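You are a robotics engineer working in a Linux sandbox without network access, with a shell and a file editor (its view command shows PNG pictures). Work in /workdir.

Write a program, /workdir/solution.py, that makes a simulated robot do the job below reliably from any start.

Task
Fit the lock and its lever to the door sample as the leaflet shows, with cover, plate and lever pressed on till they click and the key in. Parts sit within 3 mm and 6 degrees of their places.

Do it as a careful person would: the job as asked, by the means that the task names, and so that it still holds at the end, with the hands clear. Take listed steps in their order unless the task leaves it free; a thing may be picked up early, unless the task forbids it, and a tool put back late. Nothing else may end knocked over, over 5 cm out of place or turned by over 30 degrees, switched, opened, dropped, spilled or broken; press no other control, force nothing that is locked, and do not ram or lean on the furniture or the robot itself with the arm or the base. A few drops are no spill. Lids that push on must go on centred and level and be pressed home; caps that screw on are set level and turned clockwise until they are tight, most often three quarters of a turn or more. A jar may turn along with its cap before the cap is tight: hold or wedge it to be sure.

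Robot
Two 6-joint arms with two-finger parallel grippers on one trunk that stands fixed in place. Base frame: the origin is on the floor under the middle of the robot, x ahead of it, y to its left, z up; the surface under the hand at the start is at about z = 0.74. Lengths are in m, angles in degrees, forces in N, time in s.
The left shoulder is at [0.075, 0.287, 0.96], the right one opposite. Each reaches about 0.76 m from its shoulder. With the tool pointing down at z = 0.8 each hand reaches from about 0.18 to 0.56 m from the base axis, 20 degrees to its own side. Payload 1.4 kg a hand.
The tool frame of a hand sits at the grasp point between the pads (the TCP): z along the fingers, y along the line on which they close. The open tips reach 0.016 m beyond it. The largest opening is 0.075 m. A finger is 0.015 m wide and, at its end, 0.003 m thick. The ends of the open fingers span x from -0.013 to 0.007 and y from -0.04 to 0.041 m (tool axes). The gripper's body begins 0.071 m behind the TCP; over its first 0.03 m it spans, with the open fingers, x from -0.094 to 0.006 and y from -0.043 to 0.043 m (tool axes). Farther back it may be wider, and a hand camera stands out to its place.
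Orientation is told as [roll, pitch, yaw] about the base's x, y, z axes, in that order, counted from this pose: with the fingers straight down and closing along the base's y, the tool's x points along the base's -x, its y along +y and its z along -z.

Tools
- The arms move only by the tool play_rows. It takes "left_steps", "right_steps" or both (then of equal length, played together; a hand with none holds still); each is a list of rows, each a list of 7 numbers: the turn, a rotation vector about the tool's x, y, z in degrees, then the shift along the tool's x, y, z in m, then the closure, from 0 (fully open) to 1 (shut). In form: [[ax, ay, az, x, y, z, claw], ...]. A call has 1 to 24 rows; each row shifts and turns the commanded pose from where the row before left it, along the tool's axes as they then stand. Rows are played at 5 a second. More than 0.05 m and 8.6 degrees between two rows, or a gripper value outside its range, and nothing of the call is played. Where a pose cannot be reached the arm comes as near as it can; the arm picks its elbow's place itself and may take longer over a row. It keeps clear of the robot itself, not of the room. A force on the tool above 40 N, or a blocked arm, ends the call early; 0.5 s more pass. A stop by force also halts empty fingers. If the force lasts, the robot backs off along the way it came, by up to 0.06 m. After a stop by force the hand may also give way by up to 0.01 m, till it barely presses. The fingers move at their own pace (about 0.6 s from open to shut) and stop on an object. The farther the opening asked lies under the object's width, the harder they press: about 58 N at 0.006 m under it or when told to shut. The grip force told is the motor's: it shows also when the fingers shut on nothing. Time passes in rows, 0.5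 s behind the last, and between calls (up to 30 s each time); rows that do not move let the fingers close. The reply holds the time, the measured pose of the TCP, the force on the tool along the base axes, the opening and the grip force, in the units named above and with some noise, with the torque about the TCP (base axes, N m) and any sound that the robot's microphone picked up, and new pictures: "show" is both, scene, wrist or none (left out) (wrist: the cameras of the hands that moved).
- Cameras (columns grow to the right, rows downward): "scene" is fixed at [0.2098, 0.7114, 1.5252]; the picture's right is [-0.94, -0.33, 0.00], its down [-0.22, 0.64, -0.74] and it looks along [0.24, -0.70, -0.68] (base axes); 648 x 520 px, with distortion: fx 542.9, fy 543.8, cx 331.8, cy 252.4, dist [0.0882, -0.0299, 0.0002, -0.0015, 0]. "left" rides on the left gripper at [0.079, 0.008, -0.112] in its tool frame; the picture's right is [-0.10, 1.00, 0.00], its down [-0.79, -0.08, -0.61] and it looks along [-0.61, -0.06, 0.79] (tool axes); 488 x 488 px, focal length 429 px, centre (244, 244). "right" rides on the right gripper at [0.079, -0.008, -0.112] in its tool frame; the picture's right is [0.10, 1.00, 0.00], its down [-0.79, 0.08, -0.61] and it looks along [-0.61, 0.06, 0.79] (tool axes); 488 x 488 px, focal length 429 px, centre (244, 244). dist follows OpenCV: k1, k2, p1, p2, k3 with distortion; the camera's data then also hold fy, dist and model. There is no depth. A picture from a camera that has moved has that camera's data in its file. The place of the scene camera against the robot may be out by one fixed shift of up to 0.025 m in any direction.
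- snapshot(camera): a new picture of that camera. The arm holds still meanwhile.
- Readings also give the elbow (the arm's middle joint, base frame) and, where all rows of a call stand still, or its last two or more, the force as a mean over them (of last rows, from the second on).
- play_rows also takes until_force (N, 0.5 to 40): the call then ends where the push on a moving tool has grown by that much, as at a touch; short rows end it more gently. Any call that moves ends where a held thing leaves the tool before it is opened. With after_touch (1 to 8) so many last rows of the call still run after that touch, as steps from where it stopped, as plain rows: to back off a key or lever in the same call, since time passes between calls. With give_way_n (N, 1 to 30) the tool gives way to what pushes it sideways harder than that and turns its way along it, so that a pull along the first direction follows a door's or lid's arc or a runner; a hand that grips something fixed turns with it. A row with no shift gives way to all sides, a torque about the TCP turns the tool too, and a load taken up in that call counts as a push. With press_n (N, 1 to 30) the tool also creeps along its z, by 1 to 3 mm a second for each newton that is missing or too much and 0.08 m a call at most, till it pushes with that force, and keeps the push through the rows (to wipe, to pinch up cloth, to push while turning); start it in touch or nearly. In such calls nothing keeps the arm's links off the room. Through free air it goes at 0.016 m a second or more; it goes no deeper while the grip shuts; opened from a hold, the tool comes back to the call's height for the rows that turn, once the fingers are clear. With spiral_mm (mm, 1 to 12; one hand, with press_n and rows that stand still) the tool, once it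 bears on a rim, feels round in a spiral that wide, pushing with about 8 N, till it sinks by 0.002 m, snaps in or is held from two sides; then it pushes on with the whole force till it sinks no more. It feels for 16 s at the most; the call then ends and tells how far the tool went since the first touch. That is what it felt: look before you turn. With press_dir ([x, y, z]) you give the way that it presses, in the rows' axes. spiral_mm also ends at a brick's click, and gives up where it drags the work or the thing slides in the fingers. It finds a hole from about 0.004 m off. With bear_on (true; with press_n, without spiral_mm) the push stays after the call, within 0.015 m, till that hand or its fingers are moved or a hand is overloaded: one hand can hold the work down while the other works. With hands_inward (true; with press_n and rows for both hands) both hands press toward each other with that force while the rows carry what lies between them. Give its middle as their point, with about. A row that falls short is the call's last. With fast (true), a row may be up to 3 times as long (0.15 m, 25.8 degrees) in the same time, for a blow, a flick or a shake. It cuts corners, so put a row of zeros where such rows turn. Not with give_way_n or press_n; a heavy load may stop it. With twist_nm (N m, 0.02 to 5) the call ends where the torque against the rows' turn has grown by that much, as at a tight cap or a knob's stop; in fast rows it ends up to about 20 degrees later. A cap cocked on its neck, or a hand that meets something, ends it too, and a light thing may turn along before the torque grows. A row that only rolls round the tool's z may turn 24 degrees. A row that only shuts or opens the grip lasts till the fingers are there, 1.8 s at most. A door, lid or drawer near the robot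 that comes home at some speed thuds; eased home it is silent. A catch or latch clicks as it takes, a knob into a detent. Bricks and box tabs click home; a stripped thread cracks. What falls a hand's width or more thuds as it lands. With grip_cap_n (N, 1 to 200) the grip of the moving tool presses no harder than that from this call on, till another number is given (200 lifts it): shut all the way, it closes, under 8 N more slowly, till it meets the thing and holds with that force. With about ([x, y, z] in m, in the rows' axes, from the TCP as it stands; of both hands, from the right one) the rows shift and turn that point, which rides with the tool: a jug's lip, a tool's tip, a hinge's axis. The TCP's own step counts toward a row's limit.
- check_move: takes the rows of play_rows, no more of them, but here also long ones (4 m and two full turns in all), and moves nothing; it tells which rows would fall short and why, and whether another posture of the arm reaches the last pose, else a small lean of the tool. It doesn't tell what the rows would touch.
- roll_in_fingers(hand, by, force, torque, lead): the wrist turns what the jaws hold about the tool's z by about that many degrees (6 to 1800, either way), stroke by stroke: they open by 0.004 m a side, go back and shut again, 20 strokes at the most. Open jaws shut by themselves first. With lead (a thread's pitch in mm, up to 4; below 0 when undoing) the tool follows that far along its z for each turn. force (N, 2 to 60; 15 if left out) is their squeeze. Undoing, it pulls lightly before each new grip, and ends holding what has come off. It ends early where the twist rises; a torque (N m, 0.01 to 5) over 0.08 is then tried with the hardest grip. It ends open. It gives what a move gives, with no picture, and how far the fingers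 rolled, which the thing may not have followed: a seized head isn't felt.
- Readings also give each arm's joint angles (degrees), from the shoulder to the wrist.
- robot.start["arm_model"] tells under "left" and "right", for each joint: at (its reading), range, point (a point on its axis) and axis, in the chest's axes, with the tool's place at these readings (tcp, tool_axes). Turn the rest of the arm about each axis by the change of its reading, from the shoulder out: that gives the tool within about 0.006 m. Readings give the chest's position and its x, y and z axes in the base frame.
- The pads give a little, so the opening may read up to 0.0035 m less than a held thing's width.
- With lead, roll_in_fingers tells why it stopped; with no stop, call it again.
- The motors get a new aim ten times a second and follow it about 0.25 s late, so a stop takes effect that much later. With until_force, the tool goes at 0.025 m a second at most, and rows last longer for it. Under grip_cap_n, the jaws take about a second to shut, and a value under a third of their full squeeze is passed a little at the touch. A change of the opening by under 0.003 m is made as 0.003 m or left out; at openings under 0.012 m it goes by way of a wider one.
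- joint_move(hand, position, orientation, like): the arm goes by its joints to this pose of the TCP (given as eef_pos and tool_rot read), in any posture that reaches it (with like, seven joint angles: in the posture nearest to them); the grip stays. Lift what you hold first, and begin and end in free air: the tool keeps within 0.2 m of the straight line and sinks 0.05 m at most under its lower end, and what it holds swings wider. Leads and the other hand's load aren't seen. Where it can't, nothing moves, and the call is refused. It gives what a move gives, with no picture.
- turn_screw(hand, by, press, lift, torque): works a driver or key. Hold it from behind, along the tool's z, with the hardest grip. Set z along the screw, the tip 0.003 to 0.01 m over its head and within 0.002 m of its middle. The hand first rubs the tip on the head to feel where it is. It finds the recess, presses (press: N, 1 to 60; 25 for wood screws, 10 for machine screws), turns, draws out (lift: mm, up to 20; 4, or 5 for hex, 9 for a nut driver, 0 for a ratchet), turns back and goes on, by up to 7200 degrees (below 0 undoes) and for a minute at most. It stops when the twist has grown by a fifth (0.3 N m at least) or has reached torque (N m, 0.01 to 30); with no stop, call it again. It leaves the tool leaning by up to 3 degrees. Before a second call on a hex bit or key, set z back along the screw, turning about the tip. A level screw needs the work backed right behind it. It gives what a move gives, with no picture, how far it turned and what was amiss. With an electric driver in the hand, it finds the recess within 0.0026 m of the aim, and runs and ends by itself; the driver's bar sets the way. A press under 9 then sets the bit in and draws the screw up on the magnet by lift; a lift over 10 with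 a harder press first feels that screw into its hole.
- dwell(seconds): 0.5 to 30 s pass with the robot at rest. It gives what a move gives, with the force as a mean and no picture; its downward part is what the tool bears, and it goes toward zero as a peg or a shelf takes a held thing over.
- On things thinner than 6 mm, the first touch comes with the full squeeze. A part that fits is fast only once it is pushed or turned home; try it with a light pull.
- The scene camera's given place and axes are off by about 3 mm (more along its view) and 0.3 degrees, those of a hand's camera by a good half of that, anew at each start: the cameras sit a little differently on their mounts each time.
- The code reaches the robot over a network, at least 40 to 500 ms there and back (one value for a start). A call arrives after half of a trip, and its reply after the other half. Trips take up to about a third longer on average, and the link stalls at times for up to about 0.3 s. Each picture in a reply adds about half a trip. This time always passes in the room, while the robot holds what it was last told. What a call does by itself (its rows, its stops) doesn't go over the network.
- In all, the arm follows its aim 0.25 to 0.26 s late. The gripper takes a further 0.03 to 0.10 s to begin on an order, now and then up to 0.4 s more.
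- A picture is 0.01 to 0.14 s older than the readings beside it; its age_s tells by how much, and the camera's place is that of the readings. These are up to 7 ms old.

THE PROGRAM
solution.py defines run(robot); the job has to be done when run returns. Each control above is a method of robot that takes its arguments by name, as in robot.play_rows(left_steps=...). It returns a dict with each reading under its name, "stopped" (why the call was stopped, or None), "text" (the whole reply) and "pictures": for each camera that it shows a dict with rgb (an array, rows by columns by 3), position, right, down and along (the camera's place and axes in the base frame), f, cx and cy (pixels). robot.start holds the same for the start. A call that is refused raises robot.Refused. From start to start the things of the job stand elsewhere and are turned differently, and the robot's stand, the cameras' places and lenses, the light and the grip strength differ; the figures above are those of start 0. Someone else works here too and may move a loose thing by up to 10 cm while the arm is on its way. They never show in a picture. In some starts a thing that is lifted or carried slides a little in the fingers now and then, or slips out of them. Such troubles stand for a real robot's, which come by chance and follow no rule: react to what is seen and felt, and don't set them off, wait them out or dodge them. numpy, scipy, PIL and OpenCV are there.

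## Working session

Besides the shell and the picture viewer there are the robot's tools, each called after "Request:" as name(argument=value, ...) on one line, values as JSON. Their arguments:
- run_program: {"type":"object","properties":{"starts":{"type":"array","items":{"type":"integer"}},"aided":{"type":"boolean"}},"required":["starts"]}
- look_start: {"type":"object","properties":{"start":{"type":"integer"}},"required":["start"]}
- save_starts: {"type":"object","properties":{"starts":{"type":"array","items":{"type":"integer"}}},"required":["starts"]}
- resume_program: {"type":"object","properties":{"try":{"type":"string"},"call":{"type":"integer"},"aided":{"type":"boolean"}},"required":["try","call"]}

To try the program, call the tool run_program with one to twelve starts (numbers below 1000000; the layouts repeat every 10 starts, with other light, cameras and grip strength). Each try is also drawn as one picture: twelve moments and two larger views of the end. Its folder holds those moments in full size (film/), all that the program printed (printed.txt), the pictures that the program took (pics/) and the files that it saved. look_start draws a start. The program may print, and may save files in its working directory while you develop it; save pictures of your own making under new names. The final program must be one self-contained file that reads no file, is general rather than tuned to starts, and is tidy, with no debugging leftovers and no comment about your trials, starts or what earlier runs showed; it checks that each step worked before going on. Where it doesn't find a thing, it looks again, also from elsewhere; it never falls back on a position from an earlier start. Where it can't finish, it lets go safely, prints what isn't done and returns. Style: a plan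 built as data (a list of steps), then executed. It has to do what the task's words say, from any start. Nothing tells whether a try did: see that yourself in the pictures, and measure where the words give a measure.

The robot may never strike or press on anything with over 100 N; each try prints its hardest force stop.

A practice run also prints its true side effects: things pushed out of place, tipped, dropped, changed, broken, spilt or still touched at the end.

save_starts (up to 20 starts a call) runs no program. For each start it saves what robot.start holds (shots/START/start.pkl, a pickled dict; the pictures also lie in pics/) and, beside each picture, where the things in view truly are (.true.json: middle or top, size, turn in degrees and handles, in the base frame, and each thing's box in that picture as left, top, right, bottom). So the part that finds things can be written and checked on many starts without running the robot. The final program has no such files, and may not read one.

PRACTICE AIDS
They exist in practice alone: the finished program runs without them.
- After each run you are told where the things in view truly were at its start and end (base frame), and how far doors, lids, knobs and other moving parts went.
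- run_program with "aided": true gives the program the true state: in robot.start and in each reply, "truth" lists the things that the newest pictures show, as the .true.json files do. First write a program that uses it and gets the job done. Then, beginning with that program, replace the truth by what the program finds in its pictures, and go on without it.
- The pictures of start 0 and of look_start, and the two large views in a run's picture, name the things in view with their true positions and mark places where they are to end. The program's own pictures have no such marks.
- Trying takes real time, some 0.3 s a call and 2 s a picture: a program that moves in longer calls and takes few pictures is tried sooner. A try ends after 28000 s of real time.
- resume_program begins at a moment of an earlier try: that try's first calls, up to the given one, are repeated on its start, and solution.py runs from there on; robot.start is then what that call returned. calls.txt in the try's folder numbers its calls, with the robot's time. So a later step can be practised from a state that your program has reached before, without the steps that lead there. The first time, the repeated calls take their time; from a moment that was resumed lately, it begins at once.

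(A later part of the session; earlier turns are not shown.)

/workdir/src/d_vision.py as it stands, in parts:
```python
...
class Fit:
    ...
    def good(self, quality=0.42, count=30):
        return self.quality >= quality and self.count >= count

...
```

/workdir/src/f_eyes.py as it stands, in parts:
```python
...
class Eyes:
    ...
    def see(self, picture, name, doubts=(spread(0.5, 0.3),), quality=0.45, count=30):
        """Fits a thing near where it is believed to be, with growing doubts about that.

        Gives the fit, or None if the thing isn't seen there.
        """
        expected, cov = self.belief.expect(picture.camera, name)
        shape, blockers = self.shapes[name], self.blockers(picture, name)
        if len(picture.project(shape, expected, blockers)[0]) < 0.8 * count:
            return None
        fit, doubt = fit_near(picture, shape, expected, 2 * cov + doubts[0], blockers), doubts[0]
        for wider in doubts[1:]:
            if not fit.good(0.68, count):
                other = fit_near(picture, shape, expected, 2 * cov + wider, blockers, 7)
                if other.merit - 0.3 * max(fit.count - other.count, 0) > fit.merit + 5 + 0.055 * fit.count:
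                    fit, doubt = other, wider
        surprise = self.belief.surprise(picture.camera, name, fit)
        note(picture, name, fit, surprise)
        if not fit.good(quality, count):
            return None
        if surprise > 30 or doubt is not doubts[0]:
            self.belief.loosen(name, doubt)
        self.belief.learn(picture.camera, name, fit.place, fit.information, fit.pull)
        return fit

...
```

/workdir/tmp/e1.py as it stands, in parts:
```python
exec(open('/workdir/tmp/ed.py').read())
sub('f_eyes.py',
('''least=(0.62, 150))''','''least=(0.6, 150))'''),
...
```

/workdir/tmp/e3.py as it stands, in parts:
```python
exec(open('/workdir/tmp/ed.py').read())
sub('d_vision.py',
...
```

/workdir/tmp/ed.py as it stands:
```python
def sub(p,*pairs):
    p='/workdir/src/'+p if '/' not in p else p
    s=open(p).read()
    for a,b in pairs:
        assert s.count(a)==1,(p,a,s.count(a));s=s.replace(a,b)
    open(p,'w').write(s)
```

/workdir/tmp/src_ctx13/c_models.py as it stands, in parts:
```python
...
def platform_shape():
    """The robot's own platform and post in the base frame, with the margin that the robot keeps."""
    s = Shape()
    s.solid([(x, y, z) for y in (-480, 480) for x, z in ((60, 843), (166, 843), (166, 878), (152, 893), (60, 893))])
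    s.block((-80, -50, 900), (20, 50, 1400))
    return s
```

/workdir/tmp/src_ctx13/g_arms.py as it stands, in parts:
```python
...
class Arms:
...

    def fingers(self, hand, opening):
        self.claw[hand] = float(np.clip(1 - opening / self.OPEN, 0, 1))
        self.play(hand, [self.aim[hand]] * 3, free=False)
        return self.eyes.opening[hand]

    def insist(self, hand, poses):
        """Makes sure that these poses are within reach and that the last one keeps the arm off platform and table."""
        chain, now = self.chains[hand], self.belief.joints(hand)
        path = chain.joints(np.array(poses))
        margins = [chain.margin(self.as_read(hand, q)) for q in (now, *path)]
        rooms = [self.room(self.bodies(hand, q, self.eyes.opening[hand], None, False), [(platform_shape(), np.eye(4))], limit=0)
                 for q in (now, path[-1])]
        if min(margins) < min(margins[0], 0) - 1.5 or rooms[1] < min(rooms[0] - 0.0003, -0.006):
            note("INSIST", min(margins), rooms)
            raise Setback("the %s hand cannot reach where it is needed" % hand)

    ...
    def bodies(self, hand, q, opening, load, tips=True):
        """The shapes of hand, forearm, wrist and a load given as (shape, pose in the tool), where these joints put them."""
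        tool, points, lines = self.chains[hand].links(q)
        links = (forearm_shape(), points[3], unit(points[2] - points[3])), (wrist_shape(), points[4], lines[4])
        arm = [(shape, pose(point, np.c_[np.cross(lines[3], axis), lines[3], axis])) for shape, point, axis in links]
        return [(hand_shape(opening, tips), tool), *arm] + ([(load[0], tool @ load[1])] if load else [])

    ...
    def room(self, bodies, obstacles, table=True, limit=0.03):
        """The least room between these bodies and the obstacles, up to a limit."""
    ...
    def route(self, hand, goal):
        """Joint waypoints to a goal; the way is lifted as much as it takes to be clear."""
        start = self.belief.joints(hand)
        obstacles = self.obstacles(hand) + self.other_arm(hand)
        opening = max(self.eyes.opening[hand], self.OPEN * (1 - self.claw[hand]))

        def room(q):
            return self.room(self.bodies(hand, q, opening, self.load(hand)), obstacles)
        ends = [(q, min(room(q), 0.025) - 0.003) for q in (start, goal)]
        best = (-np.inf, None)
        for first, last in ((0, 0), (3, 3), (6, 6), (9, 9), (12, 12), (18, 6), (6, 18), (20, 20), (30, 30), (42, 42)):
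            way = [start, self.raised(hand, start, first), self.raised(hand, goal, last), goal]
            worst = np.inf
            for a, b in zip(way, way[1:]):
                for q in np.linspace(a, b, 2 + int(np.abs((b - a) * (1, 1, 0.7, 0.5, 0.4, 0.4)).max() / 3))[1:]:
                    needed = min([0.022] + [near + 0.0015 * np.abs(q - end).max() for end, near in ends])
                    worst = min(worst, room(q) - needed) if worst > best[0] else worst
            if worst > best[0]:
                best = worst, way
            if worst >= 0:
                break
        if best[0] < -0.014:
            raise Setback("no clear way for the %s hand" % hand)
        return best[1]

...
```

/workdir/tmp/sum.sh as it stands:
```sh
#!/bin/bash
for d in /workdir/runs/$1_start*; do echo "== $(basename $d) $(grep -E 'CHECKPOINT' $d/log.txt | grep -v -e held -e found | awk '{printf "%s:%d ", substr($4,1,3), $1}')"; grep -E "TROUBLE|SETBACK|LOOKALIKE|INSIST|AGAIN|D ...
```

View /workdir/tmp/m.png

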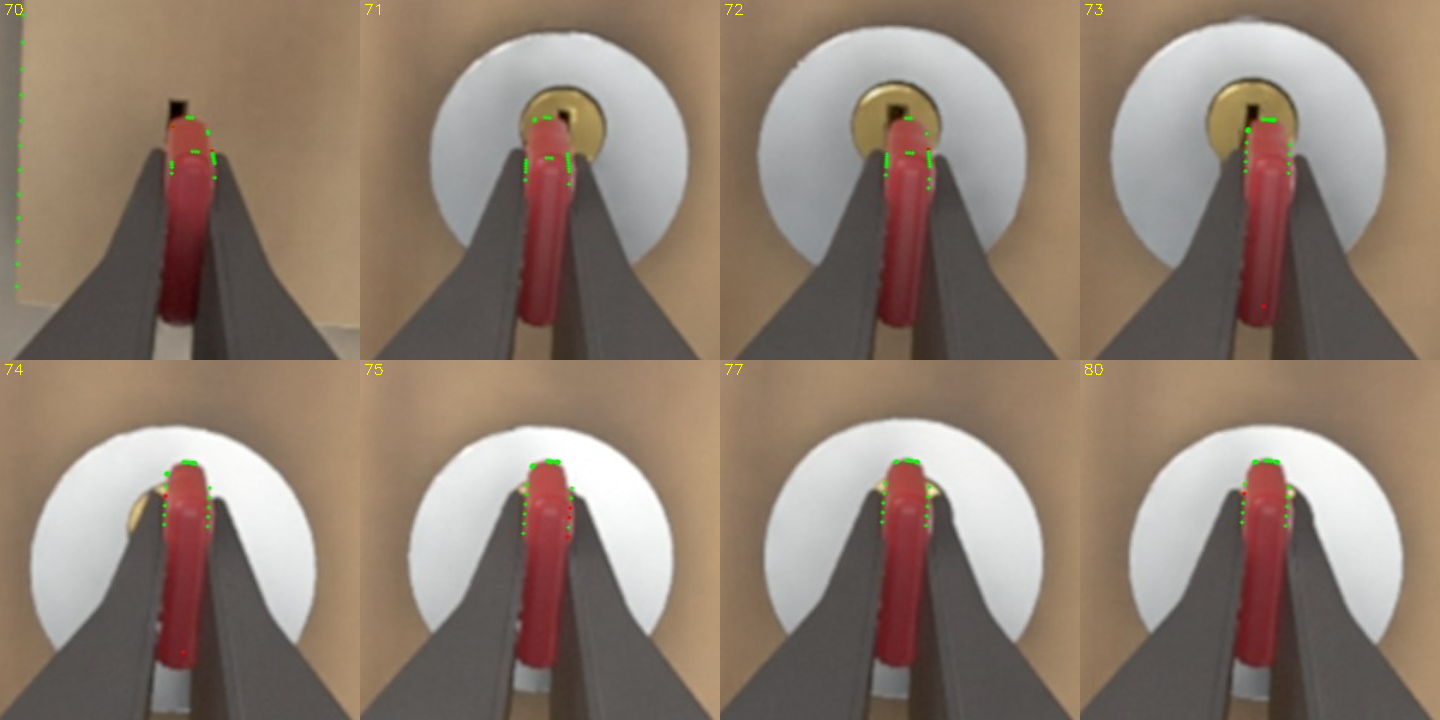

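```bash
cd /workdir && cat > tmp/e4.py <<'E'
exec(open('/workdir/tmp/ed.py').read())
sub('f_eyes.py',('''            if not fit.good(0.68, count):
''','''            if not fit.good(0.68, count / 2):
'''))
sub('g_arms.py',('''        rooms = [self.room(self.bodies(hand, q, self.eyes.opening[hand], None, False), [(platform_shape(), np.eye(4))], limit=0)
''','''        rooms = [self.room(self.bodies(hand, q, self.span(hand), None, False), [(platform_shape(), np.eye(4))], limit=0)
'''),
('''    def fingers(self, hand, opening):
''','''    def span(self, hand):
        """The opening that the fingers have, or are about to have."""
        return self.width[hand] or self.OPEN * (1 - self.claw[hand])

    def fingers(self, hand, opening):
'''),
('''max(self.eyes.opening[hand], self.OPEN * (1 - self.claw[hand]))''','''max(self.eyes.opening[hand], self.span(hand))'''))
E
python tmp/e4.py; awk '$1>473 && $1<562' runs/058_start100/log.txt | grep -v -e settle -e door -e holder | cut -c1-90 | head -42;  awk '$1>147 && $1<246' runs/058_start93/log.txt | grep -v -e settle -e door -e holder | cut -c1-90 | head -44
```

```text
477.7   pic 67 r key 0.82/114 s3 [ 1.6 -0.1 -2.   0.2 -0.9 -0.1]
479.8   pic 68 r key 0.86/98 s3 [ 1.3 -0.1 -1.1 -0.1 -0.1 -0.1]
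484.2   pic 69 r key 0.85/97 s2 [ 0.7 -0.1 -0.4  0.2 -0.5  0.2]
490.1 closed 23.8 24.9 [ 0.6  0.   0.1 -0.1  0.1 -0.4]
493.7 excess 0.5022565283942126
493.7   pic 70 r key 0.85/113 s18 [ 0.8  0.1 -8.1  0.4 -2.8  0.3]
493.7 in hand [-4.   0.1 -5.6  0.3  3.  -0.4] 0.8022565283942126
495.3 CALL 303 dwell {'seconds': 0.5} F [0.1, 1.0, -0.2] 
495.3 CHECKPOINT 303 held key
500.0   pic 71 r key 0.78/113 s2 [ 1.5  0.1 -1.3 -0.  -0.1  0.3]
502.7   pic 72 r key 0.80/113 s1 [ 0.8 -0.  -0.8  0.1 -0.1  0.2]
504.1   pic 73 r key 0.79/113 s1 [ 0.7 -0.  -0.6  0.1  0.   0.1]
507.1   off [ 0.9  0.  27.3] [-0.  -0.3  0. ]
508.5   off [-3.4 -0.8 25. ] [-0.2  0.7  0.2]
509.9   off [-3.  -0.8 24.8] [-0.2  0.6 -0.1]
511.4   off [-3.2 -1.  24.9] [-0.2  0.6 -0.2]
511.4   pic 74 r key 0.75/111 s0 [ 0.2  0.  -0.1 -0.1  0.   0. ]
513.4   off [-2.8 -0.3 24.4] [-0.2  0.7  1.3]
514.8   off [-2.9 -1.  24.7] [ 0.   0.5 -0.1]
516.2   off [-2.5 -1.1 25.1] [-0.2  0.1 -1.6]
517.6   off [-2.  -0.7 25.5] [-0.5  0.4  1.9]
519.0   off [-2.  -1.1 25.2] [-0.5  0.4  1.4]
520.6   off [-1.9 -1.5 25.1] [ 0.   0.4 -3. ]
522.2   off [-2.5 -0.9 24.2] [-0.4  0.3  0.6]
523.6   off [-1.8 -1.8 24.7] [-0.6  0.1  3. ]
525.1   off [-1.9 -1.5 25.4] [-0.   0.3 -2.2]
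526.7   off [-1.7 -1.6 25.4] [-0.3  0.4 -1.6]
528.3 AGAIN
532.5   pic 75 r key 0.81/113 s0 [ 0.6  0.  -0.5 -0.1  0.1  0.2]
536.0   pic 76 r key 0.80/113 s0 [ 0.4 -0.  -0.3  0.1  0.1 -0. ]
537.5   pic 77 r key 0.81/113 s0 [ 0.2 -0.  -0.1  0.1  0.   0. ]
540.5   off [-0.3 -0.8 24.2] [-0.2 -0.   0.2]
541.9   off [-1.1 -0.7 24. ] [0.1 0.2 0.3]
544.1   off [ 0.2 -0.4 24.7] [ 0.2 -0.3  0.3]
545.5   off [-0.5 -0.1 24.2] [-0.1  0.5  0.2]
547.0   off [-0.1 -0.8 24.2] [-0.1  0.1 -0.1]
548.4   off [ 0.6  2.5 23.1] [ 0.5 -0.1 -0.7]
548.4   pic 78 r key 0.82/107 s0 [-0.1  0.   0.1 -0.   0.1 -0.1]
550.1   off [ 0.3 -0.5 23.5] [-0.3 -0.3  2. ]
551.5   off [ 3.3 -2.6 20.7] [-0.3 -0.1 -0.3]
553.7   off [ 1.8 -1.1  3.6] [-0.1 -0.1 -0.1]
555.1   off [ 3.  -0.5 -1.1] [ 0.  -0.3 -0. ]
147.6 CALL 60 dwell {'seconds': 0.5} F [0.1, -0.5, -0.1] 
147.6 CHECKPOINT 60 lock
156.9 TAKE cylinder right 15.728668268892573 [ 0.   5.7 -8.2] 0.017
161.5   pic 18 r cylinder 0.65/123 s3 [-0.1  0.2 -0.5  0.2 -0.   0.4]
164.7   pic 19 r cylinder 0.64/169 s6 [-0.1  1.2 -0.6 -0.3  0.1  0.5]
170.2   pic 20 r cylinder 0.62/202 s6 [ 0.4  0.7 -0.6 -0.2  0.1  0.1]
174.6 closed 16.2 17.0 [-0.6  0.   0.6 -0.3 -0.  -0.3]
176.3   pic 21 r cylinder 0.60/183 s0 [ 0.   0.3 -0.1 -0.2 -0.2 -0.2]
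176.3 in hand [-0.5 -0.   0.4 -0.6 -0.3 -0.3] 2.1605008304563573
178.6 CALL 75 dwell {'seconds': 0.5} F [0.5, -0.5, -2.7] 
178.6 CHECKPOINT 75 held cylinder
182.6   pic 22 r cylinder 0.65/181 s0 [ 0.  -0.1 -0.  -0.1  0.   0.1]
184.9   pic 23 r cylinder 0.65/180 s0 [-0.  -0.1  0.   0.  -0.   0.1]
189.2   pic 24 r cylinder 0.65/179 s0 [-0.  -0.1  0.  -0.   0.   0. ]
191.8   off [ 1.2  0.1 56.1] [-0.  -0.3 -0.1]
193.3   off [-3.3 -0.1 55.6] [-0.3  0.4  0.2]
194.8   off [-3.9 -0.7 54.4] [-0.2  0.7 -0.4]
196.6   off [-4.1 -0.7 54.3] [-0.2  0.7 -0.7]
196.6   pic 25 r cylinder 0.66/179 s1 [-0.   0.   0.  -0.1 -0.1  0.1]
199.1   off [-3.5 -2.  54.6] [-0.4  0.7  0.8]
200.8   off [-3.3 -1.6 54.4] [-0.2  0.5  0.2]
202.4   off [-3.3 -1.1 54.4] [ 0.   0.7 -1.8]
204.0   off [-2.6 -1.9 55.2] [-0.3  0.3  1.4]
205.5   off [-2.8 -1.8 54.6] [-0.3  0.5  1.3]
207.2   off [-2.5 -1.3 54.9] [-0.3  0.5 -3.1]
208.9   off [-2.3 -1.6 54.6] [-0.6  0.4  0.6]
210.4   off [-1.  -1.6 55.2] [-0.5  0.   3. ]
212.1   off [ 0.3 -0.9 55. ] [ 0.   0.1 -2.7]
213.6   off [ 0.5 -1.6 54.3] [-0.2 -0.1 -1.5]
215.3 AGAIN
220.2   pic 26 r cylinder 0.63/178 s0 [ 0.  -0.9  0.2  0.4  0.   0. ]
222.4   pic 27 r cylinder 0.64/177 s0 [ 0.1 -0.2  0.1  0.   0.  -0.1]
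224.5   pic 28 r cylinder 0.64/177 s0 [ 0.  -0.1  0.1 -0.   0.  -0. ]
229.5   off [-1.   1.  50.8] [0.1 0.1 0.1]
231.4   off [-0.8  0.7 37.5] [0.  0.  0.1]
233.8   off [-0.7  0.5 21.5] [ 0.  -0.1  0.1]
236.1   off [-1.1  0.3  5.3] [ 0.  -0.1  0.1]
237.8   off [-1.1 -0.  -0.3] [ 0.  -0.2  0.1]
237.8   off [-1.1 -0.  -0.3] [ 0.  -0.2  0.1]
244.4   pic 29 r cylinder 0.71/97 s4 [-0.7 -0.7 -0.2  0.4 -0.3  0.1]
244.4   off [-0.4  0.1 -0.6] [ 0.2 -0.2  0.1]
```

```bash
cd /workdir && cat > tmp/drops.py <<'E'
DROPS={102:dict(lock=4,key=4),103:dict(cylinder=5,lever=4),104:dict(cylinder=4,plate=5),105:dict(lock=5,rose=5),106:dict(spindle=4,cover=5),107:dict(lever=5,lock=7),108:dict(spindle=6,key=6),109:dict(cylinder=7,rose=4),110:dict(lever=3,cover=4),111:dict(lock=3,spindle=3),112:dict(cylinder=3,lever=8),113:dict(plate=8,key=3)}
FORCE={}
LAST={}
E
echo ok
```

```text
ok
```

Request:
run_program(starts=[102,103,104,105,106,107,108,109,110,111,112,113])

```text
start 102: the program ran to its end; ended at 1267 s after 702 calls; force stops 0; side effects: none; picture: runs/059_start102/film.png
truly, at the start (base frame, m): mortise lock middle [0.456, 0.195, 0.771], turned -84.0 degrees; lock cylinder middle [0.672, -0.51, 0.774], turned 144.0 degrees; handle rose middle [0.45, -0.374, 0.769], turned -72.0 degrees; door key middle [0.421, -0.51, 0.772], turned -72.0 degrees; rose cover middle [0.571, 0.201, 0.745], turned -119.0 degrees; keyhole plate middle [0.354, -0.073, 0.744], turned 92.0 degrees; door lever middle [0.532, -0.473, 0.798], turned -72.0 degrees; lock rest middle [0.466, 0.196, 0.752], turned -84.0 degrees; fittings holder middle [0.44, -0.44, 0.768], turned -72.0 degrees
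truly, at the end (base frame, m): mortise lock middle [0.509, -0.105, 0.786], turned -90.0 degrees; lock cylinder middle [0.529, -0.156, 0.786], turned -90.0 degrees; door key middle [0.529, -0.148, 0.822], turned -89.0 degrees; rose cover middle [0.53, -0.075, 0.812], turned -146.0 degrees; keyhole plate middle [0.529, -0.155, 0.811], turned -90.0 degrees; door lever middle [0.586, -0.075, 0.846], turned -90.0 degrees; drain grate middle [0.431, 0.435, 0.76], turned -90.0 degrees; fittings holder middle [0.452, -0.452, 0.768], turned -72.0 degrees; drain frame middle [0.435, 0.565, 0.76], turned -90.0 degrees; lock rest middle [0.466, 0.195, 0.752], turned -83.0 degrees; dip tube middle [0.535, 0.432, 0.761], turned -90.0 degrees; trap cup middle [0.542, 0.515, 0.772], turned -90.0 degrees

start 103: the program ran to its end; ended at 762 s after 415 calls; force stops 0; side effects: none; picture: runs/059_start103/film.png
truly, at the start (base frame, m): mortise lock middle [0.61, 0.215, 0.771], turned -94.0 degrees; lock cylinder middle [0.596, -0.238, 0.774], turned -128.0 degrees; square spindle middle [0.437, -0.283, 0.791], turned -88.0 degrees; handle rose middle [0.507, -0.295, 0.769], turned -88.0 degrees; door key middle [0.441, -0.418, 0.772], turned -88.0 degrees; rose cover middle [0.458, 0.278, 0.745], turned 146.0 degrees; keyhole plate middle [0.344, -0.101, 0.744], turned -118.0 degrees; door lever middle [0.558, -0.414, 0.798], turned -88.0 degrees; fittings holder middle [0.479, -0.356, 0.768], turned -88.0 degrees; lock rest middle [0.62, 0.215, 0.752], turned -94.0 degrees
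truly, at the end (base frame, m): mortise lock middle [0.509, -0.055, 0.786], turned -90.0 degrees; lock cylinder middle [0.53, -0.105, 0.786], turned -90.0 degrees; door key middle [0.529, -0.097, 0.822], turned -90.0 degrees; rose cover middle [0.53, -0.025, 0.812], turned 71.0 degrees; keyhole plate middle [0.53, -0.105, 0.812], turned -90.0 degrees; door lever middle [0.586, -0.026, 0.846], turned -91.0 degrees; drain grate middle [0.431, 0.485, 0.76], turned -90.0 degrees; grate rest middle [0.431, 0.485, 0.749], turned -90.0 degrees; fittings holder middle [0.479, -0.356, 0.768], turned -88.0 degrees; dip tube middle [0.535, 0.482, 0.761], turned -90.0 degrees; drain frame middle [0.435, 0.615, 0.76], turned -90.0 degrees; trap cup middle [0.542, 0.565, 0.772], turned -90.0 degrees

start 104: the program ran to its end; ended at 692 s after 379 calls; force stops 0; side effects: none; picture: runs/059_start104/film.png
truly, at the start (base frame, m): mortise lock middle [0.532, 0.235, 0.771], turned -80.0 degrees; lock cylinder middle [0.661, -0.349, 0.774], turned -145.0 degrees; square spindle middle [0.398, -0.302, 0.791], turned -100.0 degrees; handle rose middle [0.464, -0.329, 0.769], turned -100.0 degrees; door key middle [0.375, -0.436, 0.772], turned -100.0 degrees; rose cover middle [0.4, 0.372, 0.745], turned -54.0 degrees; keyhole plate middle [0.396, 0.229, 0.744], turned -138.0 degrees; door lever middle [0.49, -0.455, 0.798], turned -100.0 degrees; fittings holder middle [0.425, -0.383, 0.768], turned -100.0 degrees; lock rest middle [0.542, 0.236, 0.752], turned -80.0 degrees
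truly, at the end (base frame, m): mortise lock middle [0.559, -0.055, 0.786], turned -90.0 degrees; lock cylinder middle [0.58, -0.106, 0.786], turned -89.0 degrees; square spindle middle [0.58, -0.025, 0.798], turned -90.0 degrees; door key middle [0.58, -0.097, 0.822], turned -90.0 degrees; rose cover middle [0.58, -0.025, 0.812], turned -161.0 degrees; keyhole plate middle [0.58, -0.105, 0.812], turned -90.0 degrees; door lever middle [0.636, -0.024, 0.846], turned -89.0 degrees; fittings holder middle [0.425, -0.383, 0.768], turned -100.0 degrees; drain grate middle [0.481, 0.485, 0.76], turned -90.0 degrees; grate rest middle [0.481, 0.485, 0.749], turned -90.0 degrees; lock rest middle [0.544, 0.236, 0.752], turned -80.0 degrees; drain frame middle [0.485, 0.615, 0.76], turned -90.0 degrees; dip tube middle [0.585, 0.482, 0.761], turned -90.0 degrees

start 105: the program ran to its end; ended at 933 s after 302 calls; force stops 0; side effects: none; picture: runs/059_start105/film.png
truly, at the start (base frame, m): mortise lock middle [0.653, 0.222, 0.771], turned -105.0 degrees; lock cylinder middle [0.393, -0.405, 0.774], turned 8.0 degrees; square spindle middle [0.496, -0.378, 0.791], turned -69.0 degrees; handle rose middle [0.567, -0.366, 0.769], turned -69.0 degrees; door key middle [0.545, -0.504, 0.772], turned -69.0 degrees; rose cover middle [0.465, 0.17, 0.745], turned -71.0 degrees; keyhole plate middle [0.365, 0.09, 0.744], turned -72.0 degrees; door lever middle [0.654, -0.461, 0.798], turned -69.0 degrees; fittings holder middle [0.561, -0.433, 0.768], turned -69.0 degrees
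truly, at the end (base frame, m): mortise lock middle [0.718, 0.092, 0.765], turned -99.0 degrees; lock cylinder middle [0.393, -0.405, 0.774], turned 8.0 degrees; square spindle middle [0.496, -0.378, 0.791], turned -69.0 degrees; handle rose middle [0.567, -0.366, 0.769], turned -69.0 degrees; door key middle [0.545, -0.504, 0.772], turned -69.0 degrees; keyhole plate middle [0.365, 0.09, 0.744], turned -72.0 degrees; door lever middle [0.654, -0.461, 0.798], turned -69.0 degrees; drain grate middle [0.431, 0.485, 0.76], turned -90.0 degrees; grate rest middle [0.431, 0.485, 0.749], turned -90.0 degrees; dip tube middle [0.535, 0.482, 0.761], turned -90.0 degrees; drain frame middle [0.435, 0.615, 0.76], turned -90.0 degrees; fittings holder middle [0.561, -0.433, 0.768], turned -69.0 degrees; trap cup middle [0.542, 0.565, 0.772], turned -90.0 degrees

start 106: the program ran to its end; ended at 684 s after 384 calls; force stops 0; side effects: none; picture: runs/059_start106/film.png
truly, at the start (base frame, m): mortise lock middle [0.589, 0.288, 0.771], turned -108.0 degrees; lock cylinder middle [0.559, -0.255, 0.774], turned 136.0 degrees; square spindle middle [0.29, -0.372, 0.791], turned -62.0 degrees; handle rose middle [0.359, -0.352, 0.769], turned -62.0 degrees; door key middle [0.354, -0.491, 0.772], turned -62.0 degrees; rose cover middle [0.39, 0.169, 0.745], turned -144.0 degrees; keyhole plate middle [0.293, -0.012, 0.744], turned -53.0 degrees; door lever middle [0.457, -0.436, 0.798], turned -62.0 degrees; fittings holder middle [0.361, -0.419, 0.768], turned -62.0 degrees
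truly, at the end (base frame, m): mortise lock middle [0.509, -0.055, 0.786], turned -90.0 degrees; lock cylinder middle [0.53, -0.105, 0.786], turned -90.0 degrees; square spindle middle [0.53, -0.025, 0.798], turned 0.0 degrees; handle rose middle [0.53, -0.025, 0.806], turned -90.0 degrees; door key middle [0.53, -0.097, 0.822], turned -90.0 degrees; rose cover middle [0.53, -0.025, 0.812], turned 166.0 degrees; keyhole plate middle [0.53, -0.105, 0.812], turned -90.0 degrees; door lever middle [0.586, -0.025, 0.846], turned -90.0 degrees; fittings holder middle [0.361, -0.419, 0.768], turned -62.0 degrees; drain grate middle [0.431, 0.485, 0.76], turned -90.0 degrees; grate rest middle [0.431, 0.485, 0.749], turned -90.0 degrees

start 107: the program ran to its end; ended at 976 s after 463 calls; force stops 0; side effects: none; picture: runs/059_start107/film.png
truly, at the start (base frame, m): mortise lock middle [0.597, 0.229, 0.771], turned -115.0 degrees; lock cylinder middle [0.347, -0.343, 0.774], turned -41.0 degrees; square spindle middle [0.46, -0.303, 0.791], turned -93.0 degrees; handle rose middle [0.529, -0.322, 0.769], turned -93.0 degrees; door key middle [0.453, -0.438, 0.772], turned -93.0 degrees; rose cover middle [0.411, -0.081, 0.745], turned 86.0 degrees; keyhole plate middle [0.449, 0.173, 0.744], turned -23.0 degrees; door lever middle [0.57, -0.444, 0.798], turned -93.0 degrees; fittings holder middle [0.496, -0.38, 0.768], turned -93.0 degrees; lock rest middle [0.605, 0.225, 0.752], turned -115.0 degrees; door lock leaflet middle [0.775, -0.213, 0.873], turned -96.0 degrees
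truly, at the end (base frame, m): mortise lock middle [0.509, -0.105, 0.786], turned -90.0 degrees; lock cylinder middle [0.53, -0.155, 0.786], turned -90.0 degrees; door key middle [0.53, -0.147, 0.822], turned -90.0 degrees; rose cover middle [0.53, -0.075, 0.812], turned 88.0 degrees; keyhole plate middle [0.53, -0.155, 0.812], turned -90.0 degrees; door lever middle [0.586, -0.076, 0.846], turned -91.0 degrees; drain grate middle [0.431, 0.435, 0.76], turned -90.0 degrees; grate rest middle [0.431, 0.435, 0.749], turned -90.0 degrees; fittings holder middle [0.496, -0.38, 0.768], turned -93.0 degrees; drain frame middle [0.435, 0.565, 0.76], turned -90.0 degrees; dip tube middle [0.535, 0.432, 0.761], turned -90.0 degrees; trap cup middle [0.542, 0.515, 0.772], turned -90.0 degrees

start 108: the program ran to its end; ended at 808 s after 443 calls; force stops 0; side effects: none; picture: runs/059_start108/film.png
truly, at the start (base frame, m): mortise lock middle [0.615, 0.307, 0.771], turned -64.0 degrees; lock cylinder middle [0.403, -0.001, 0.774], turned -40.0 degrees; square spindle middle [0.406, -0.216, 0.791], turned -98.0 degrees; handle rose middle [0.473, -0.24, 0.769], turned -98.0 degrees; door key middle [0.387, -0.349, 0.772], turned -98.0 degrees; rose cover middle [0.469, 0.435, 0.745], turned 52.0 degrees; keyhole plate middle [0.403, 0.069, 0.744], turned -110.0 degrees; door lever middle [0.503, -0.366, 0.798], turned -98.0 degrees; fittings holder middle [0.435, -0.296, 0.768], turned -98.0 degrees; lock rest middle [0.624, 0.311, 0.752], turned -64.0 degrees
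truly, at the end (base frame, m): mortise lock middle [0.559, -0.005, 0.786], turned -90.0 degrees; lock cylinder middle [0.58, -0.055, 0.786], turned -90.0 degrees; door key middle [0.58, -0.047, 0.822], turned -90.0 degrees; rose cover middle [0.58, 0.025, 0.812], turned 54.0 degrees; keyhole plate middle [0.58, -0.055, 0.812], turned -90.0 degrees; door lever middle [0.636, 0.025, 0.846], turned -90.0 degrees; fittings holder middle [0.435, -0.296, 0.768], turned -98.0 degrees; drain grate middle [0.481, 0.535, 0.76], turned -90.0 degrees; grate rest middle [0.481, 0.535, 0.749], turned -90.0 degrees

start 109: the program ran to its end; ended at 1244 s after 642 calls; force stops 0; side effects: none; picture: runs/059_start109/film.png
truly, at the start (base frame, m): mortise lock middle [0.617, 0.296, 0.771], turned -73.0 degrees; lock cylinder middle [0.466, -0.273, 0.774], turned 47.0 degrees; square spindle middle [0.42, -0.342, 0.791], turned -94.0 degrees; handle rose middle [0.489, -0.362, 0.769], turned -94.0 degrees; door key middle [0.411, -0.476, 0.772], turned -94.0 degrees; rose cover middle [0.346, 0.144, 0.745], turned -120.0 degrees; keyhole plate middle [0.362, 0.005, 0.744], turned -51.0 degrees; door lever middle [0.527, -0.485, 0.798], turned -94.0 degrees; fittings holder middle [0.455, -0.419, 0.768], turned -94.0 degrees
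truly, at the end (base frame, m): mortise lock middle [0.51, -0.055, 0.786], turned -90.0 degrees; lock cylinder middle [0.53, -0.106, 0.786], turned -89.0 degrees; door key middle [0.53, -0.098, 0.822], turned -90.0 degrees; rose cover middle [0.53, -0.025, 0.812], turned -165.0 degrees; keyhole plate middle [0.53, -0.105, 0.812], turned -90.0 degrees; door lever middle [0.586, -0.025, 0.846], turned -90.0 degrees; fittings holder middle [0.455, -0.42, 0.768], turned -94.0 degrees; drain grate middle [0.431, 0.485, 0.76], turned -90.0 degrees; grate rest middle [0.431, 0.485, 0.749], turned -90.0 degrees; dip tube middle [0.535, 0.482, 0.761], turned -90.0 degrees

start 110: the program ran to its end; ended at 893 s after 396 calls; force stops 0; side effects: none; picture: runs/059_start110/film.png
truly, at the start (base frame, m): mortise lock middle [0.563, 0.301, 0.771], turned -96.0 degrees; lock cylinder middle [0.272, -0.304, 0.774], turned 177.0 degrees; square spindle middle [0.561, -0.26, 0.791], turned -92.0 degrees; handle rose middle [0.631, -0.277, 0.769], turned -92.0 degrees; door key middle [0.558, -0.395, 0.772], turned -92.0 degrees; rose cover middle [0.426, 0.176, 0.745], turned -34.0 degrees; keyhole plate middle [0.38, 0.015, 0.744], turned 170.0 degrees; door lever middle [0.674, -0.398, 0.798], turned -92.0 degrees
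truly, at the end (base frame, m): mortise lock middle [0.509, -0.055, 0.786], turned -90.0 degrees; lock cylinder middle [0.53, -0.106, 0.786], turned -90.0 degrees; square spindle middle [0.53, -0.026, 0.798], turned -90.0 degrees; handle rose middle [0.53, -0.025, 0.806], turned -90.0 degrees; door key middle [0.556, -0.395, 0.772], turned -92.0 degrees; rose cover middle [0.53, -0.025, 0.812], turned -68.0 degrees; keyhole plate middle [0.53, -0.105, 0.812], turned -90.0 degrees; door lever middle [0.745, -0.502, 0.75], turned 65.0 degrees; drain grate middle [0.431, 0.485, 0.76], turned -90.0 degrees; grate rest middle [0.431, 0.485, 0.749], turned -90.0 degrees; dip tube middle [0.535, 0.482, 0.761], turned -90.0 degrees; lock rest middle [0.575, 0.3, 0.752], turned -95.0 degrees; trap cup middle [0.542, 0.565, 0.772], turned -90.0 degrees

start 111: the program ran to its end; ended at 765 s after 400 calls; force stops 0; side effects: none; picture: runs/059_start111/film.png
truly, at the start (base frame, m): mortise lock middle [0.623, 0.282, 0.771], turned -62.0 degrees; lock cylinder middle [0.251, -0.301, 0.774], turned -180.0 degrees; square spindle middle [0.43, -0.367, 0.791], turned -65.0 degrees; handle rose middle [0.5, -0.352, 0.769], turned -65.0 degrees; door key middle [0.487, -0.49, 0.772], turned -65.0 degrees; rose cover middle [0.338, -0.005, 0.745], turned 15.0 degrees; keyhole plate middle [0.376, 0.243, 0.744], turned 157.0 degrees; door lever middle [0.593, -0.441, 0.798], turned -65.0 degrees; fittings holder middle [0.498, -0.419, 0.768], turned -65.0 degrees
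truly, at the end (base frame, m): mortise lock middle [0.509, -0.055, 0.786], turned -90.0 degrees; lock cylinder middle [0.53, -0.105, 0.786], turned -90.0 degrees; door key middle [0.53, -0.097, 0.822], turned -90.0 degrees; rose cover middle [0.53, -0.025, 0.812], turned -14.0 degrees; keyhole plate middle [0.53, -0.105, 0.812], turned -90.0 degrees; door lever middle [0.586, -0.025, 0.846], turned -90.0 degrees; fittings holder middle [0.498, -0.419, 0.768], turned -65.0 degrees

start 112: the program did not end by itself; ended at 502 s after 177 calls; force stops 0; side effects: none; picture: runs/059_start112/film.png
truly, at the start (base frame, m): mortise lock middle [0.456, 0.195, 0.771], turned -84.0 degrees; lock cylinder middle [0.672, -0.51, 0.774], turned 144.0 degrees; square spindle middle [0.379, -0.382, 0.791], turned -72.0 degrees; door key middle [0.421, -0.51, 0.772], turned -72.0 degrees; rose cover middle [0.571, 0.201, 0.745], turned -119.0 degrees; keyhole plate middle [0.354, -0.073, 0.744], turned 92.0 degrees; door lever middle [0.532, -0.473, 0.798], turned -72.0 degrees; lock rest middle [0.466, 0.196, 0.752], turned -84.0 degrees; fittings holder middle [0.44, -0.44, 0.768], turned -72.0 degrees
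truly, at the end (base frame, m): mortise lock middle [0.51, -0.105, 0.786], turned -90.0 degrees; lock cylinder middle [0.726, -0.482, 0.747], turned 100.0 degrees; square spindle middle [0.379, -0.382, 0.791], turned -72.0 degrees; handle rose middle [0.45, -0.374, 0.769], turned -72.0 degrees; door key middle [0.421, -0.51, 0.772], turned -72.0 degrees; rose cover middle [0.571, 0.201, 0.745], turned -119.0 degrees; door lever middle [0.532, -0.473, 0.798], turned -72.0 degrees; lock rest middle [0.466, 0.196, 0.752], turned -84.0 degrees; door lock leaflet middle [0.784, -0.05, 0.873], turned -94.0 degrees; drain grate middle [0.431, 0.435, 0.76], turned -90.0 degrees; grate rest middle [0.431, 0.435, 0.749], turned -90.0 degrees; drain frame middle [0.435, 0.565, 0.76], turned -90.0 degrees; dip tube middle [0.535, 0.432, 0.761], turned -90.0 degrees; fittings holder middle [0.44, -0.44, 0.768], turned -72.0 degrees; trap cup middle [0.542, 0.515, 0.772], turned -90.0 degrees

start 113: the program ran to its end; ended at 2891 s after 1508 calls; force stops 0; side effects: none; picture: runs/059_start113/film.png
truly, at the start (base frame, m): mortise lock middle [0.61, 0.215, 0.771], turned -94.0 degrees; lock cylinder middle [0.596, -0.238, 0.774], turned -128.0 degrees; square spindle middle [0.437, -0.283, 0.791], turned -88.0 degrees; handle rose middle [0.507, -0.295, 0.769], turned -88.0 degrees; door key middle [0.442, -0.417, 0.772], turned -88.0 degrees; rose cover middle [0.458, 0.278, 0.745], turned 146.0 degrees; keyhole plate middle [0.345, -0.101, 0.744], turned -118.0 degrees; door lever middle [0.558, -0.413, 0.798], turned -88.0 degrees; fittings holder middle [0.479, -0.356, 0.768], turned -88.0 degrees
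truly, at the end (base frame, m): mortise lock middle [0.51, -0.055, 0.786], turned -90.0 degrees; lock cylinder middle [0.53, -0.105, 0.786], turned -90.0 degrees; square spindle middle [0.53, -0.025, 0.798], turned -90.0 degrees; door key middle [0.441, -0.418, 0.772], turned -88.0 degrees; rose cover middle [0.53, -0.025, 0.812], turned 72.0 degrees; keyhole plate middle [0.29, -0.011, 0.744], turned -32.0 degrees; door lever middle [0.558, -0.413, 0.798], turned -88.0 degrees; drain grate middle [0.431, 0.485, 0.76], turned -90.0 degrees; grate rest middle [0.431, 0.485, 0.749], turned -90.0 degrees; fittings holder middle [0.479, -0.356, 0.768], turned -88.0 degrees; dip tube middle [0.535, 0.482, 0.761], turned -90.0 degrees; drain frame middle [0.435, 0.615, 0.76], turned -90.0 degrees; trap cup middle [0.542, 0.565, 0.772], turned -90.0 degrees
```

```bash
cd /workdir; for s in 102 105 107 109 110 112 113; do d=runs/059_start$s; echo "== $s"; grep -E "TROUBLE|SETBACK|LOOKALIKE|INSIST|AGAIN|DROP|blocked|HUNT|RAKE|found" $d/log.txt | grep -v slipped | sed 's/  */ /g; s/; the commanded.*//; s/play_rows {} //; s/ proof 1.0//; s/ afloat/ a/; s/merit/m/; s/clear/c/' | cut -c1-110 | awk 'BEGIN{p=""} {k=$2; if(k=="AGAIN"&&p=="AGAIN"){printf "+"} else {printf "\n%s",$0}; p=k}' | head -14; echo; done; tail -8 runs/059_start112/printed.txt
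```

```text
== 102

169.4 DROP lock 4
195.7 HUNT lock [437.1 208. 31.4] [-0. 0. 10.] m 250 q 0.67 c 3 a 0.5 None
202.6 CHECKPOINT 64 found lock
289.0 INSIST -21.004947805704262 [0, np.float64(-0.02864003395133724)]
289.0 TROUBLE the right hand cannot reach where it is needed
345.9 HUNT lock [ 491.5 -129.4 73.2] [-0.1 -0.1 10. ] m 356 q 0.70 c 3 a 0.0 table
353.2 CHECKPOINT 131 found lock
741.8 CALL 369 F [4.5, 1.8, 1.7] stopped in row 6 (right hand): the arm was blocked (hand on something outside
741.8 AGAIN
781.5 CALL 397 F [3.3, 1.2, 0.1] stopped in row 7 (right hand): the arm was blocked (hand on something outside
784.7 CALL 399 F [0.2, -0.4, 0.4] stopped in row 6 (right hand): the arm was blocked (hand on something outsid
784.7 AGAIN
828.2 CALL 429 F [-0.6, 1.0, 0.0] stopped in row 6 (right hand): the arm was blocked (hand on something outsid

== 105

103.9 DROP lock 5
122.5 HUNT lock [652. 226.8 31.8] [ -0.3 0. -10. ] m 202 q 0.62 c 3 a -1.0 None
130.0 CHECKPOINT 44 found lock
130.0 RAKE lock left 5.848716362813253 [ -6.9 -39.4 0. ] [ 6. -3.5 -7.1]
145.5 TROUBLE the lock could not be picked up where it lay
160.2 HUNT lock [639. 192.4 31.9] [ -0.3 0.1 -10. ] m 215 q 0.64 c 3 a -0.7 None
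167.3 CHECKPOINT 62 found lock
167.3 RAKE lock left 8.474176520379334 [ 30.6 -25.7 0. ] [ 6.3 0. -7.7]
192.6 TROUBLE the lock could not be picked up where it lay
207.8 HUNT lock [649.1 185.8 31.5] [ 0.3 -0.4 -10. ] m 57 q 0.46 c 2 a -1.4 None
221.1 HUNT lock [648. 186.8 31.8] [ 0.5 -0.3 -10. ] m 101 q 0.47 c 3 a -2.0 None
243.8 HUNT lock [648.2 186.5 30.8] [ 0.6 -0.4 -10. ] m 111 q 0.46 c 3 a -3.2 None
268.3 HUNT lock [647.6 186.7 32.6] [ -0.1 -0.5 -10. ] m 233 q 0.53 c 4 a 0.4 None

== 107

101.8 DROP lock 7
130.4 HUNT lock [597.2 251.6 30.2] [ 0.1 -0. -10. ] m 218 q 0.63 c 3 a -3.8 None
137.9 CHECKPOINT 42 found lock
264.3 INSIST 3.539367689215375 [0, np.float64(-0.007160280014379704)]
264.3 TROUBLE the right hand cannot reach where it is needed
315.8 HUNT lock [475.7 -95.3 75.7] [-0.1 -0. 10. ] m 357 q 0.68 c 3 a 0.0 table
324.0 CHECKPOINT 123 found lock
739.6 DROP lever 5
756.0 HUNT lever [ 588.6 -400.6 25.7] [-2.9 9.5 1.2] m 153 q 0.67 c 3 a -0.6 None
761.1 CHECKPOINT 364 found lever
== 109

218.3 DROP cylinder 7
239.5 HUNT cylinder [ 354.3 -270.5 6.5] [-9.9 1.5 -0.1] m 130 q 0.71 c 3 a -1.2 proof 0.0 None
257.0 HUNT cylinder [ 354.1 -270.4 6.5] [-9.9 1.6 -0.1] m 216 q 0.73 c 5 a -0.8 proof 0.0 None
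277.1 HUNT cylinder [ 354.1 -270.3 6.5] [-9.9 1.5 -0.1] m 401 q 0.74 c 6 a -0.9 None
286.8 CHECKPOINT 110 found cylinder
472.4 DROP rose 4
495.5 HUNT rose [ 480. -356. 39.] [ 0.1 0. 10. ] m 157 q 0.82 c 3 a 0.8 None
509.1 CHECKPOINT 223 found rose
827.5 AGAIN++++
1039.8 INSIST -1.563960656946179 [0, 0]
1039.8 TROUBLE the right hand cannot reach where it is needed
1110.5 HUNT key [306.6 8.4 9.9] [-0.1 10. 0. ] m 151 q 0.70 c 2 a -2.6 None
1130.6 HUNT key [308.2 7.6 11.5] [-0.1 10. -0.1] m 302 q 0.77 c 5 a -1.1 None

== 110

324.1 DROP cover 4
367.3 HUNT cover [423.6 179.9 4. ] [ 0. 0.1 10. ] m 162 q 0.81 c 3 a -0.3 None
372.2 CHECKPOINT 188 found cover
395.7 TROUBLE the cover is not where it was
428.3 HUNT cover [464.9 245.5 3.5] [-0.3 -0.1 10. ] m 122 q 0.75 c 3 a -1.3 None
432.9 CHECKPOINT 209 found cover
585.9 DROP lever 3
600.7 HUNT lever [ 651.4 -525.2 39.7] [ 6.2 7.9 -0.2] m 1 q 0.44 c 1 a -4.9 None
616.7 HUNT lever [ 666.3 -578.1 16.4] [-0.2 -9.3 -3.6] m -2 q 0.40 c 0 a -1.4 None
637.3 HUNT lever [ 611.7 -575.3 28.4] [-2.7 -9.6 0.2] m -43 q 0.26 c 0 a 2.0 None
650.3 HUNT lever [ 629.5 -634.5 8.2] [-0.7 -9.8 1.6] m -48 q 0.30 c 0 a -2.7 None
669.8 HUNT lever [ 678.4 -106.7 40.9] [ 5.4 -8.3 1.5] m 34 q 0.45 c 2 a -3.1 None
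690.1 HUNT lever [677.8 -60. 45.8] [ 5.3 -8.3 1.6] m 6 q 0.41 c 1 a 1.7 None

== 112

236.1 DROP cylinder 3
250.8 HUNT cylinder [ 531.5 -138.6 47. ] [ 0. -0. 10.] m 0 q 0.00 c 0 a 0.0 door
268.1 HUNT cylinder [ 500.4 -185.4 82.9] [ 9. -4.1 1.3] m 0 q 0.00 c 0 a 0.0 None
283.9 HUNT cylinder [ 252.9 -519.1 34. ] [ -0. -0. -10.] m 0 q 0.00 c 0 a 0.0 None
302.3 HUNT cylinder [ 347.3 -213.1 34.8] [ 0.5 -0.6 -10. ] m 0 q 0.00 c 0 a 0.0 None
320.8 HUNT cylinder [ 277.7 -446.4 35.3] [1.4 1.1 9.8] m 0 q 0.00 c 0 a 0.0 None
331.9 HUNT cylinder [ 550.8 -140. 102.5] [ -0.7 -0.3 -10. ] m 0 q 0.00 c 0 a 0.0 None
343.4 HUNT cylinder [509.5 -44. 99.6] [ 4.8 -4. 7.8] m 0 q 0.00 c 0 a 0.0 None
357.3 HUNT cylinder [ 183.1 -362. 35.4] [-0.5 1. -9.9] m 0 q 0.00 c 0 a 0.0 None
370.1 HUNT cylinder [464.7 -39.3 88.5] [0.6 1.1 9.9] m 6 q 0.57 c 1 a -0.2 proof 0.0 None
386.7 HUNT cylinder [464.2 -39.3 88.4] [0.9 2.1 9.7] m 6 q 0.58 c 1 a 0.0 proof 0.0 None
400.7 HUNT cylinder [ 680.3 -517.2 23.1] [-6.5 3.6 6.6] m -19 q 0.36 c 0 a -6.7 proof -1.5 None
423.6 HUNT cylinder [ 163.8 -528.8 12. ] [-9.7 1.9 1.4] m 0 q 0.00 c 0 a 0.0 None

== 113

458.7 DROP plate 8
487.9 HUNT plate [407.9 -77.3 3.9] [ 0.1 0.1 10. ] m 167 q 0.76 c 3 a -0.3 None
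499.2 CHECKPOINT 230 found plate
562.7 CALL 265 F [0.5, 0.4, 1.7] stopped in row 7 (right hand): the arm was blocked
566.9 CALL 267 F [-1.6, -2.2, 4.2] stopped in row 9 (right hand): the arm was blocked
566.9 AGAIN
617.9 CALL 296 F [-1.9, -0.6, 0.8] stopped in row 10 (right hand): the arm was blocked (hand on something outs
617.9 AGAIN
669.5 CALL 325 F [-2.0, -0.2, 0.4] stopped in row 10 (right hand): the arm was blocked (hand on something outs
669.5 AGAIN
718.0 CALL 353 F [-2.6, -0.8, 0.7] stopped in row 10 (right hand): the arm was blocked (hand on something outs
718.0 AGAIN
766.5 CALL 381 F [-1.8, -0.6, 0.6] stopped in row 10 (right hand): the arm was blocked (hand on something outs
```

```bash
cd /workdir && ls runs/059_start112; cat runs/059_start112/printed.txt | tail; tail -3 runs/059_start112/calls.txt | cut -c1-200; tail -4 runs/059_start112/log.txt | cut -c1-150; awk '$1>498 && $1<575' runs/059_start113/log.txt | grep -v -e settle -e door -e holder | cut -c1-130 | head -50
```

```text
calls.txt
ck_38.pkl
ck_49.pkl
ck_75.pkl
ck_91.pkl
dbg
film
film.png
log.txt
pics
printed.txt
raw
solution.py
175 496.4 s snapshot
176 502.2 s play_rows
177 502.4 s snapshot
487.0   pic 57 r holder 0.77/195/0.94 s4 [ 0.8 -1.4  0.5  0.2 -0.2 -0. ]
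487.0 HUNT cylinder [ 197.1 -258.8   34. ] [ -0.   0. -10.] merit 0 q 0.00 clear 0 afloat 0.0 proof 1.0 None
496.2   pic 58 r door 0.76/337/0.94 s3 [-0.6 -0.4  0.1 -0.3  0.   0. ]
502.2   pic 59 r door 0.80/301/0.92 s5 [-0.5  0.5  1.  -0.1 -0.1  0.4]
499.2 CALL 230 dwell {'seconds': 0.5} F [-0.7, 0.5, -0.4] 
499.2 CHECKPOINT 230 found plate
499.2 TAKE plate right 12.241752647203842 [ 3.7  2.1 -9.1] 0.054
502.7   pic 57 r plate 0.72/166 s0 [ 0.2  0.2 -0.3 -0.8  0.  -0.1]
505.5   pic 58 r plate 0.69/165 s1 [ 0.2  0.4 -0.1  0.2 -0.1 -0. ]
511.1   pic 59 r plate 0.69/165 s1 [ 0.4  0.3 -0.1  0.1  0.1 -0.2]
514.2 closed 52.5 54.0 [ 0.4  0.   0.1 -0.   0.1 -0.1]
516.0   pic 60 r plate 0.76/145 s1 [ 0.7  0.4  0.9  0.1 -0.1  0.4]
516.0 in hand [1.5 0.  0.7 0.2 0.2 0.2] 0.17319449403979065
518.2 CALL 242 dwell {'seconds': 0.5} F [0.7, 0.6, -1.4] 
518.2 CHECKPOINT 242 held plate
522.4   pic 61 r plate 0.79/145 s1 [ 0.1  0.1 -0.1  0.1 -0.1  0.3]
526.1   pic 62 r plate 0.78/145 s0 [ 0.1  0.1 -0.1  0.1 -0.   0.2]
528.2   pic 63 r plate 0.77/144 s0 [ 0.   0.  -0.   0.  -0.   0.1]
536.1   off [-0.7  1.8  7.4] [-12.    0.1   0.1]
537.8   off [ 0.6 -0.5  5.9] [-12.3  -0.2  -0.2]
540.0   off [ 0.1 -1.3  0.2] [-0.7 -0.1 -0.1]
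540.0   off [ 0.1 -1.3  0.2] [-0.7 -0.1 -0.1]
540.0   off [ 0.1 -1.3  0.2] [-0.7 -0.1 -0.1]
543.2   shove 12
543.2   off [0.3 0.8 0.6] [ 0.2 -0.5  0. ]
546.7   shove 16
546.7   off [ 0.5 -0.3  0.4] [ 0.2 -0.2 -0.1]
550.4   shove 20
550.4   off [ 0.5 -0.   1.2] [ 0.4 -0.5 -0.1]
554.7   shove 24
554.7   off [ 0.3 -0.4  0.6] [ 0.2 -0.3 -0.1]
559.0   shove 28
559.0   off [ 0.4 -0.3  0.5] [ 0.2 -0.5 -0.1]
562.7 CALL 265 play_rows {} F [0.5, 0.4, 1.7] stopped in row 7 (right hand): the arm was blocked; the commanded pose is now the me
562.7   shove 32
562.7   off [ 1.5  1.  -0.6] [ 0.4 -0.5 -0. ]
566.9 CALL 267 play_rows {} F [-1.6, -2.2, 4.2] stopped in row 9 (right hand): the arm was blocked; the commanded pose is now the 
566.9   shove 35
566.9 AGAIN
573.5   pic 64 r plate 0.78/144 s0 [ 0.1  0.1  0.4 -0.4  0.8  0. ]
```

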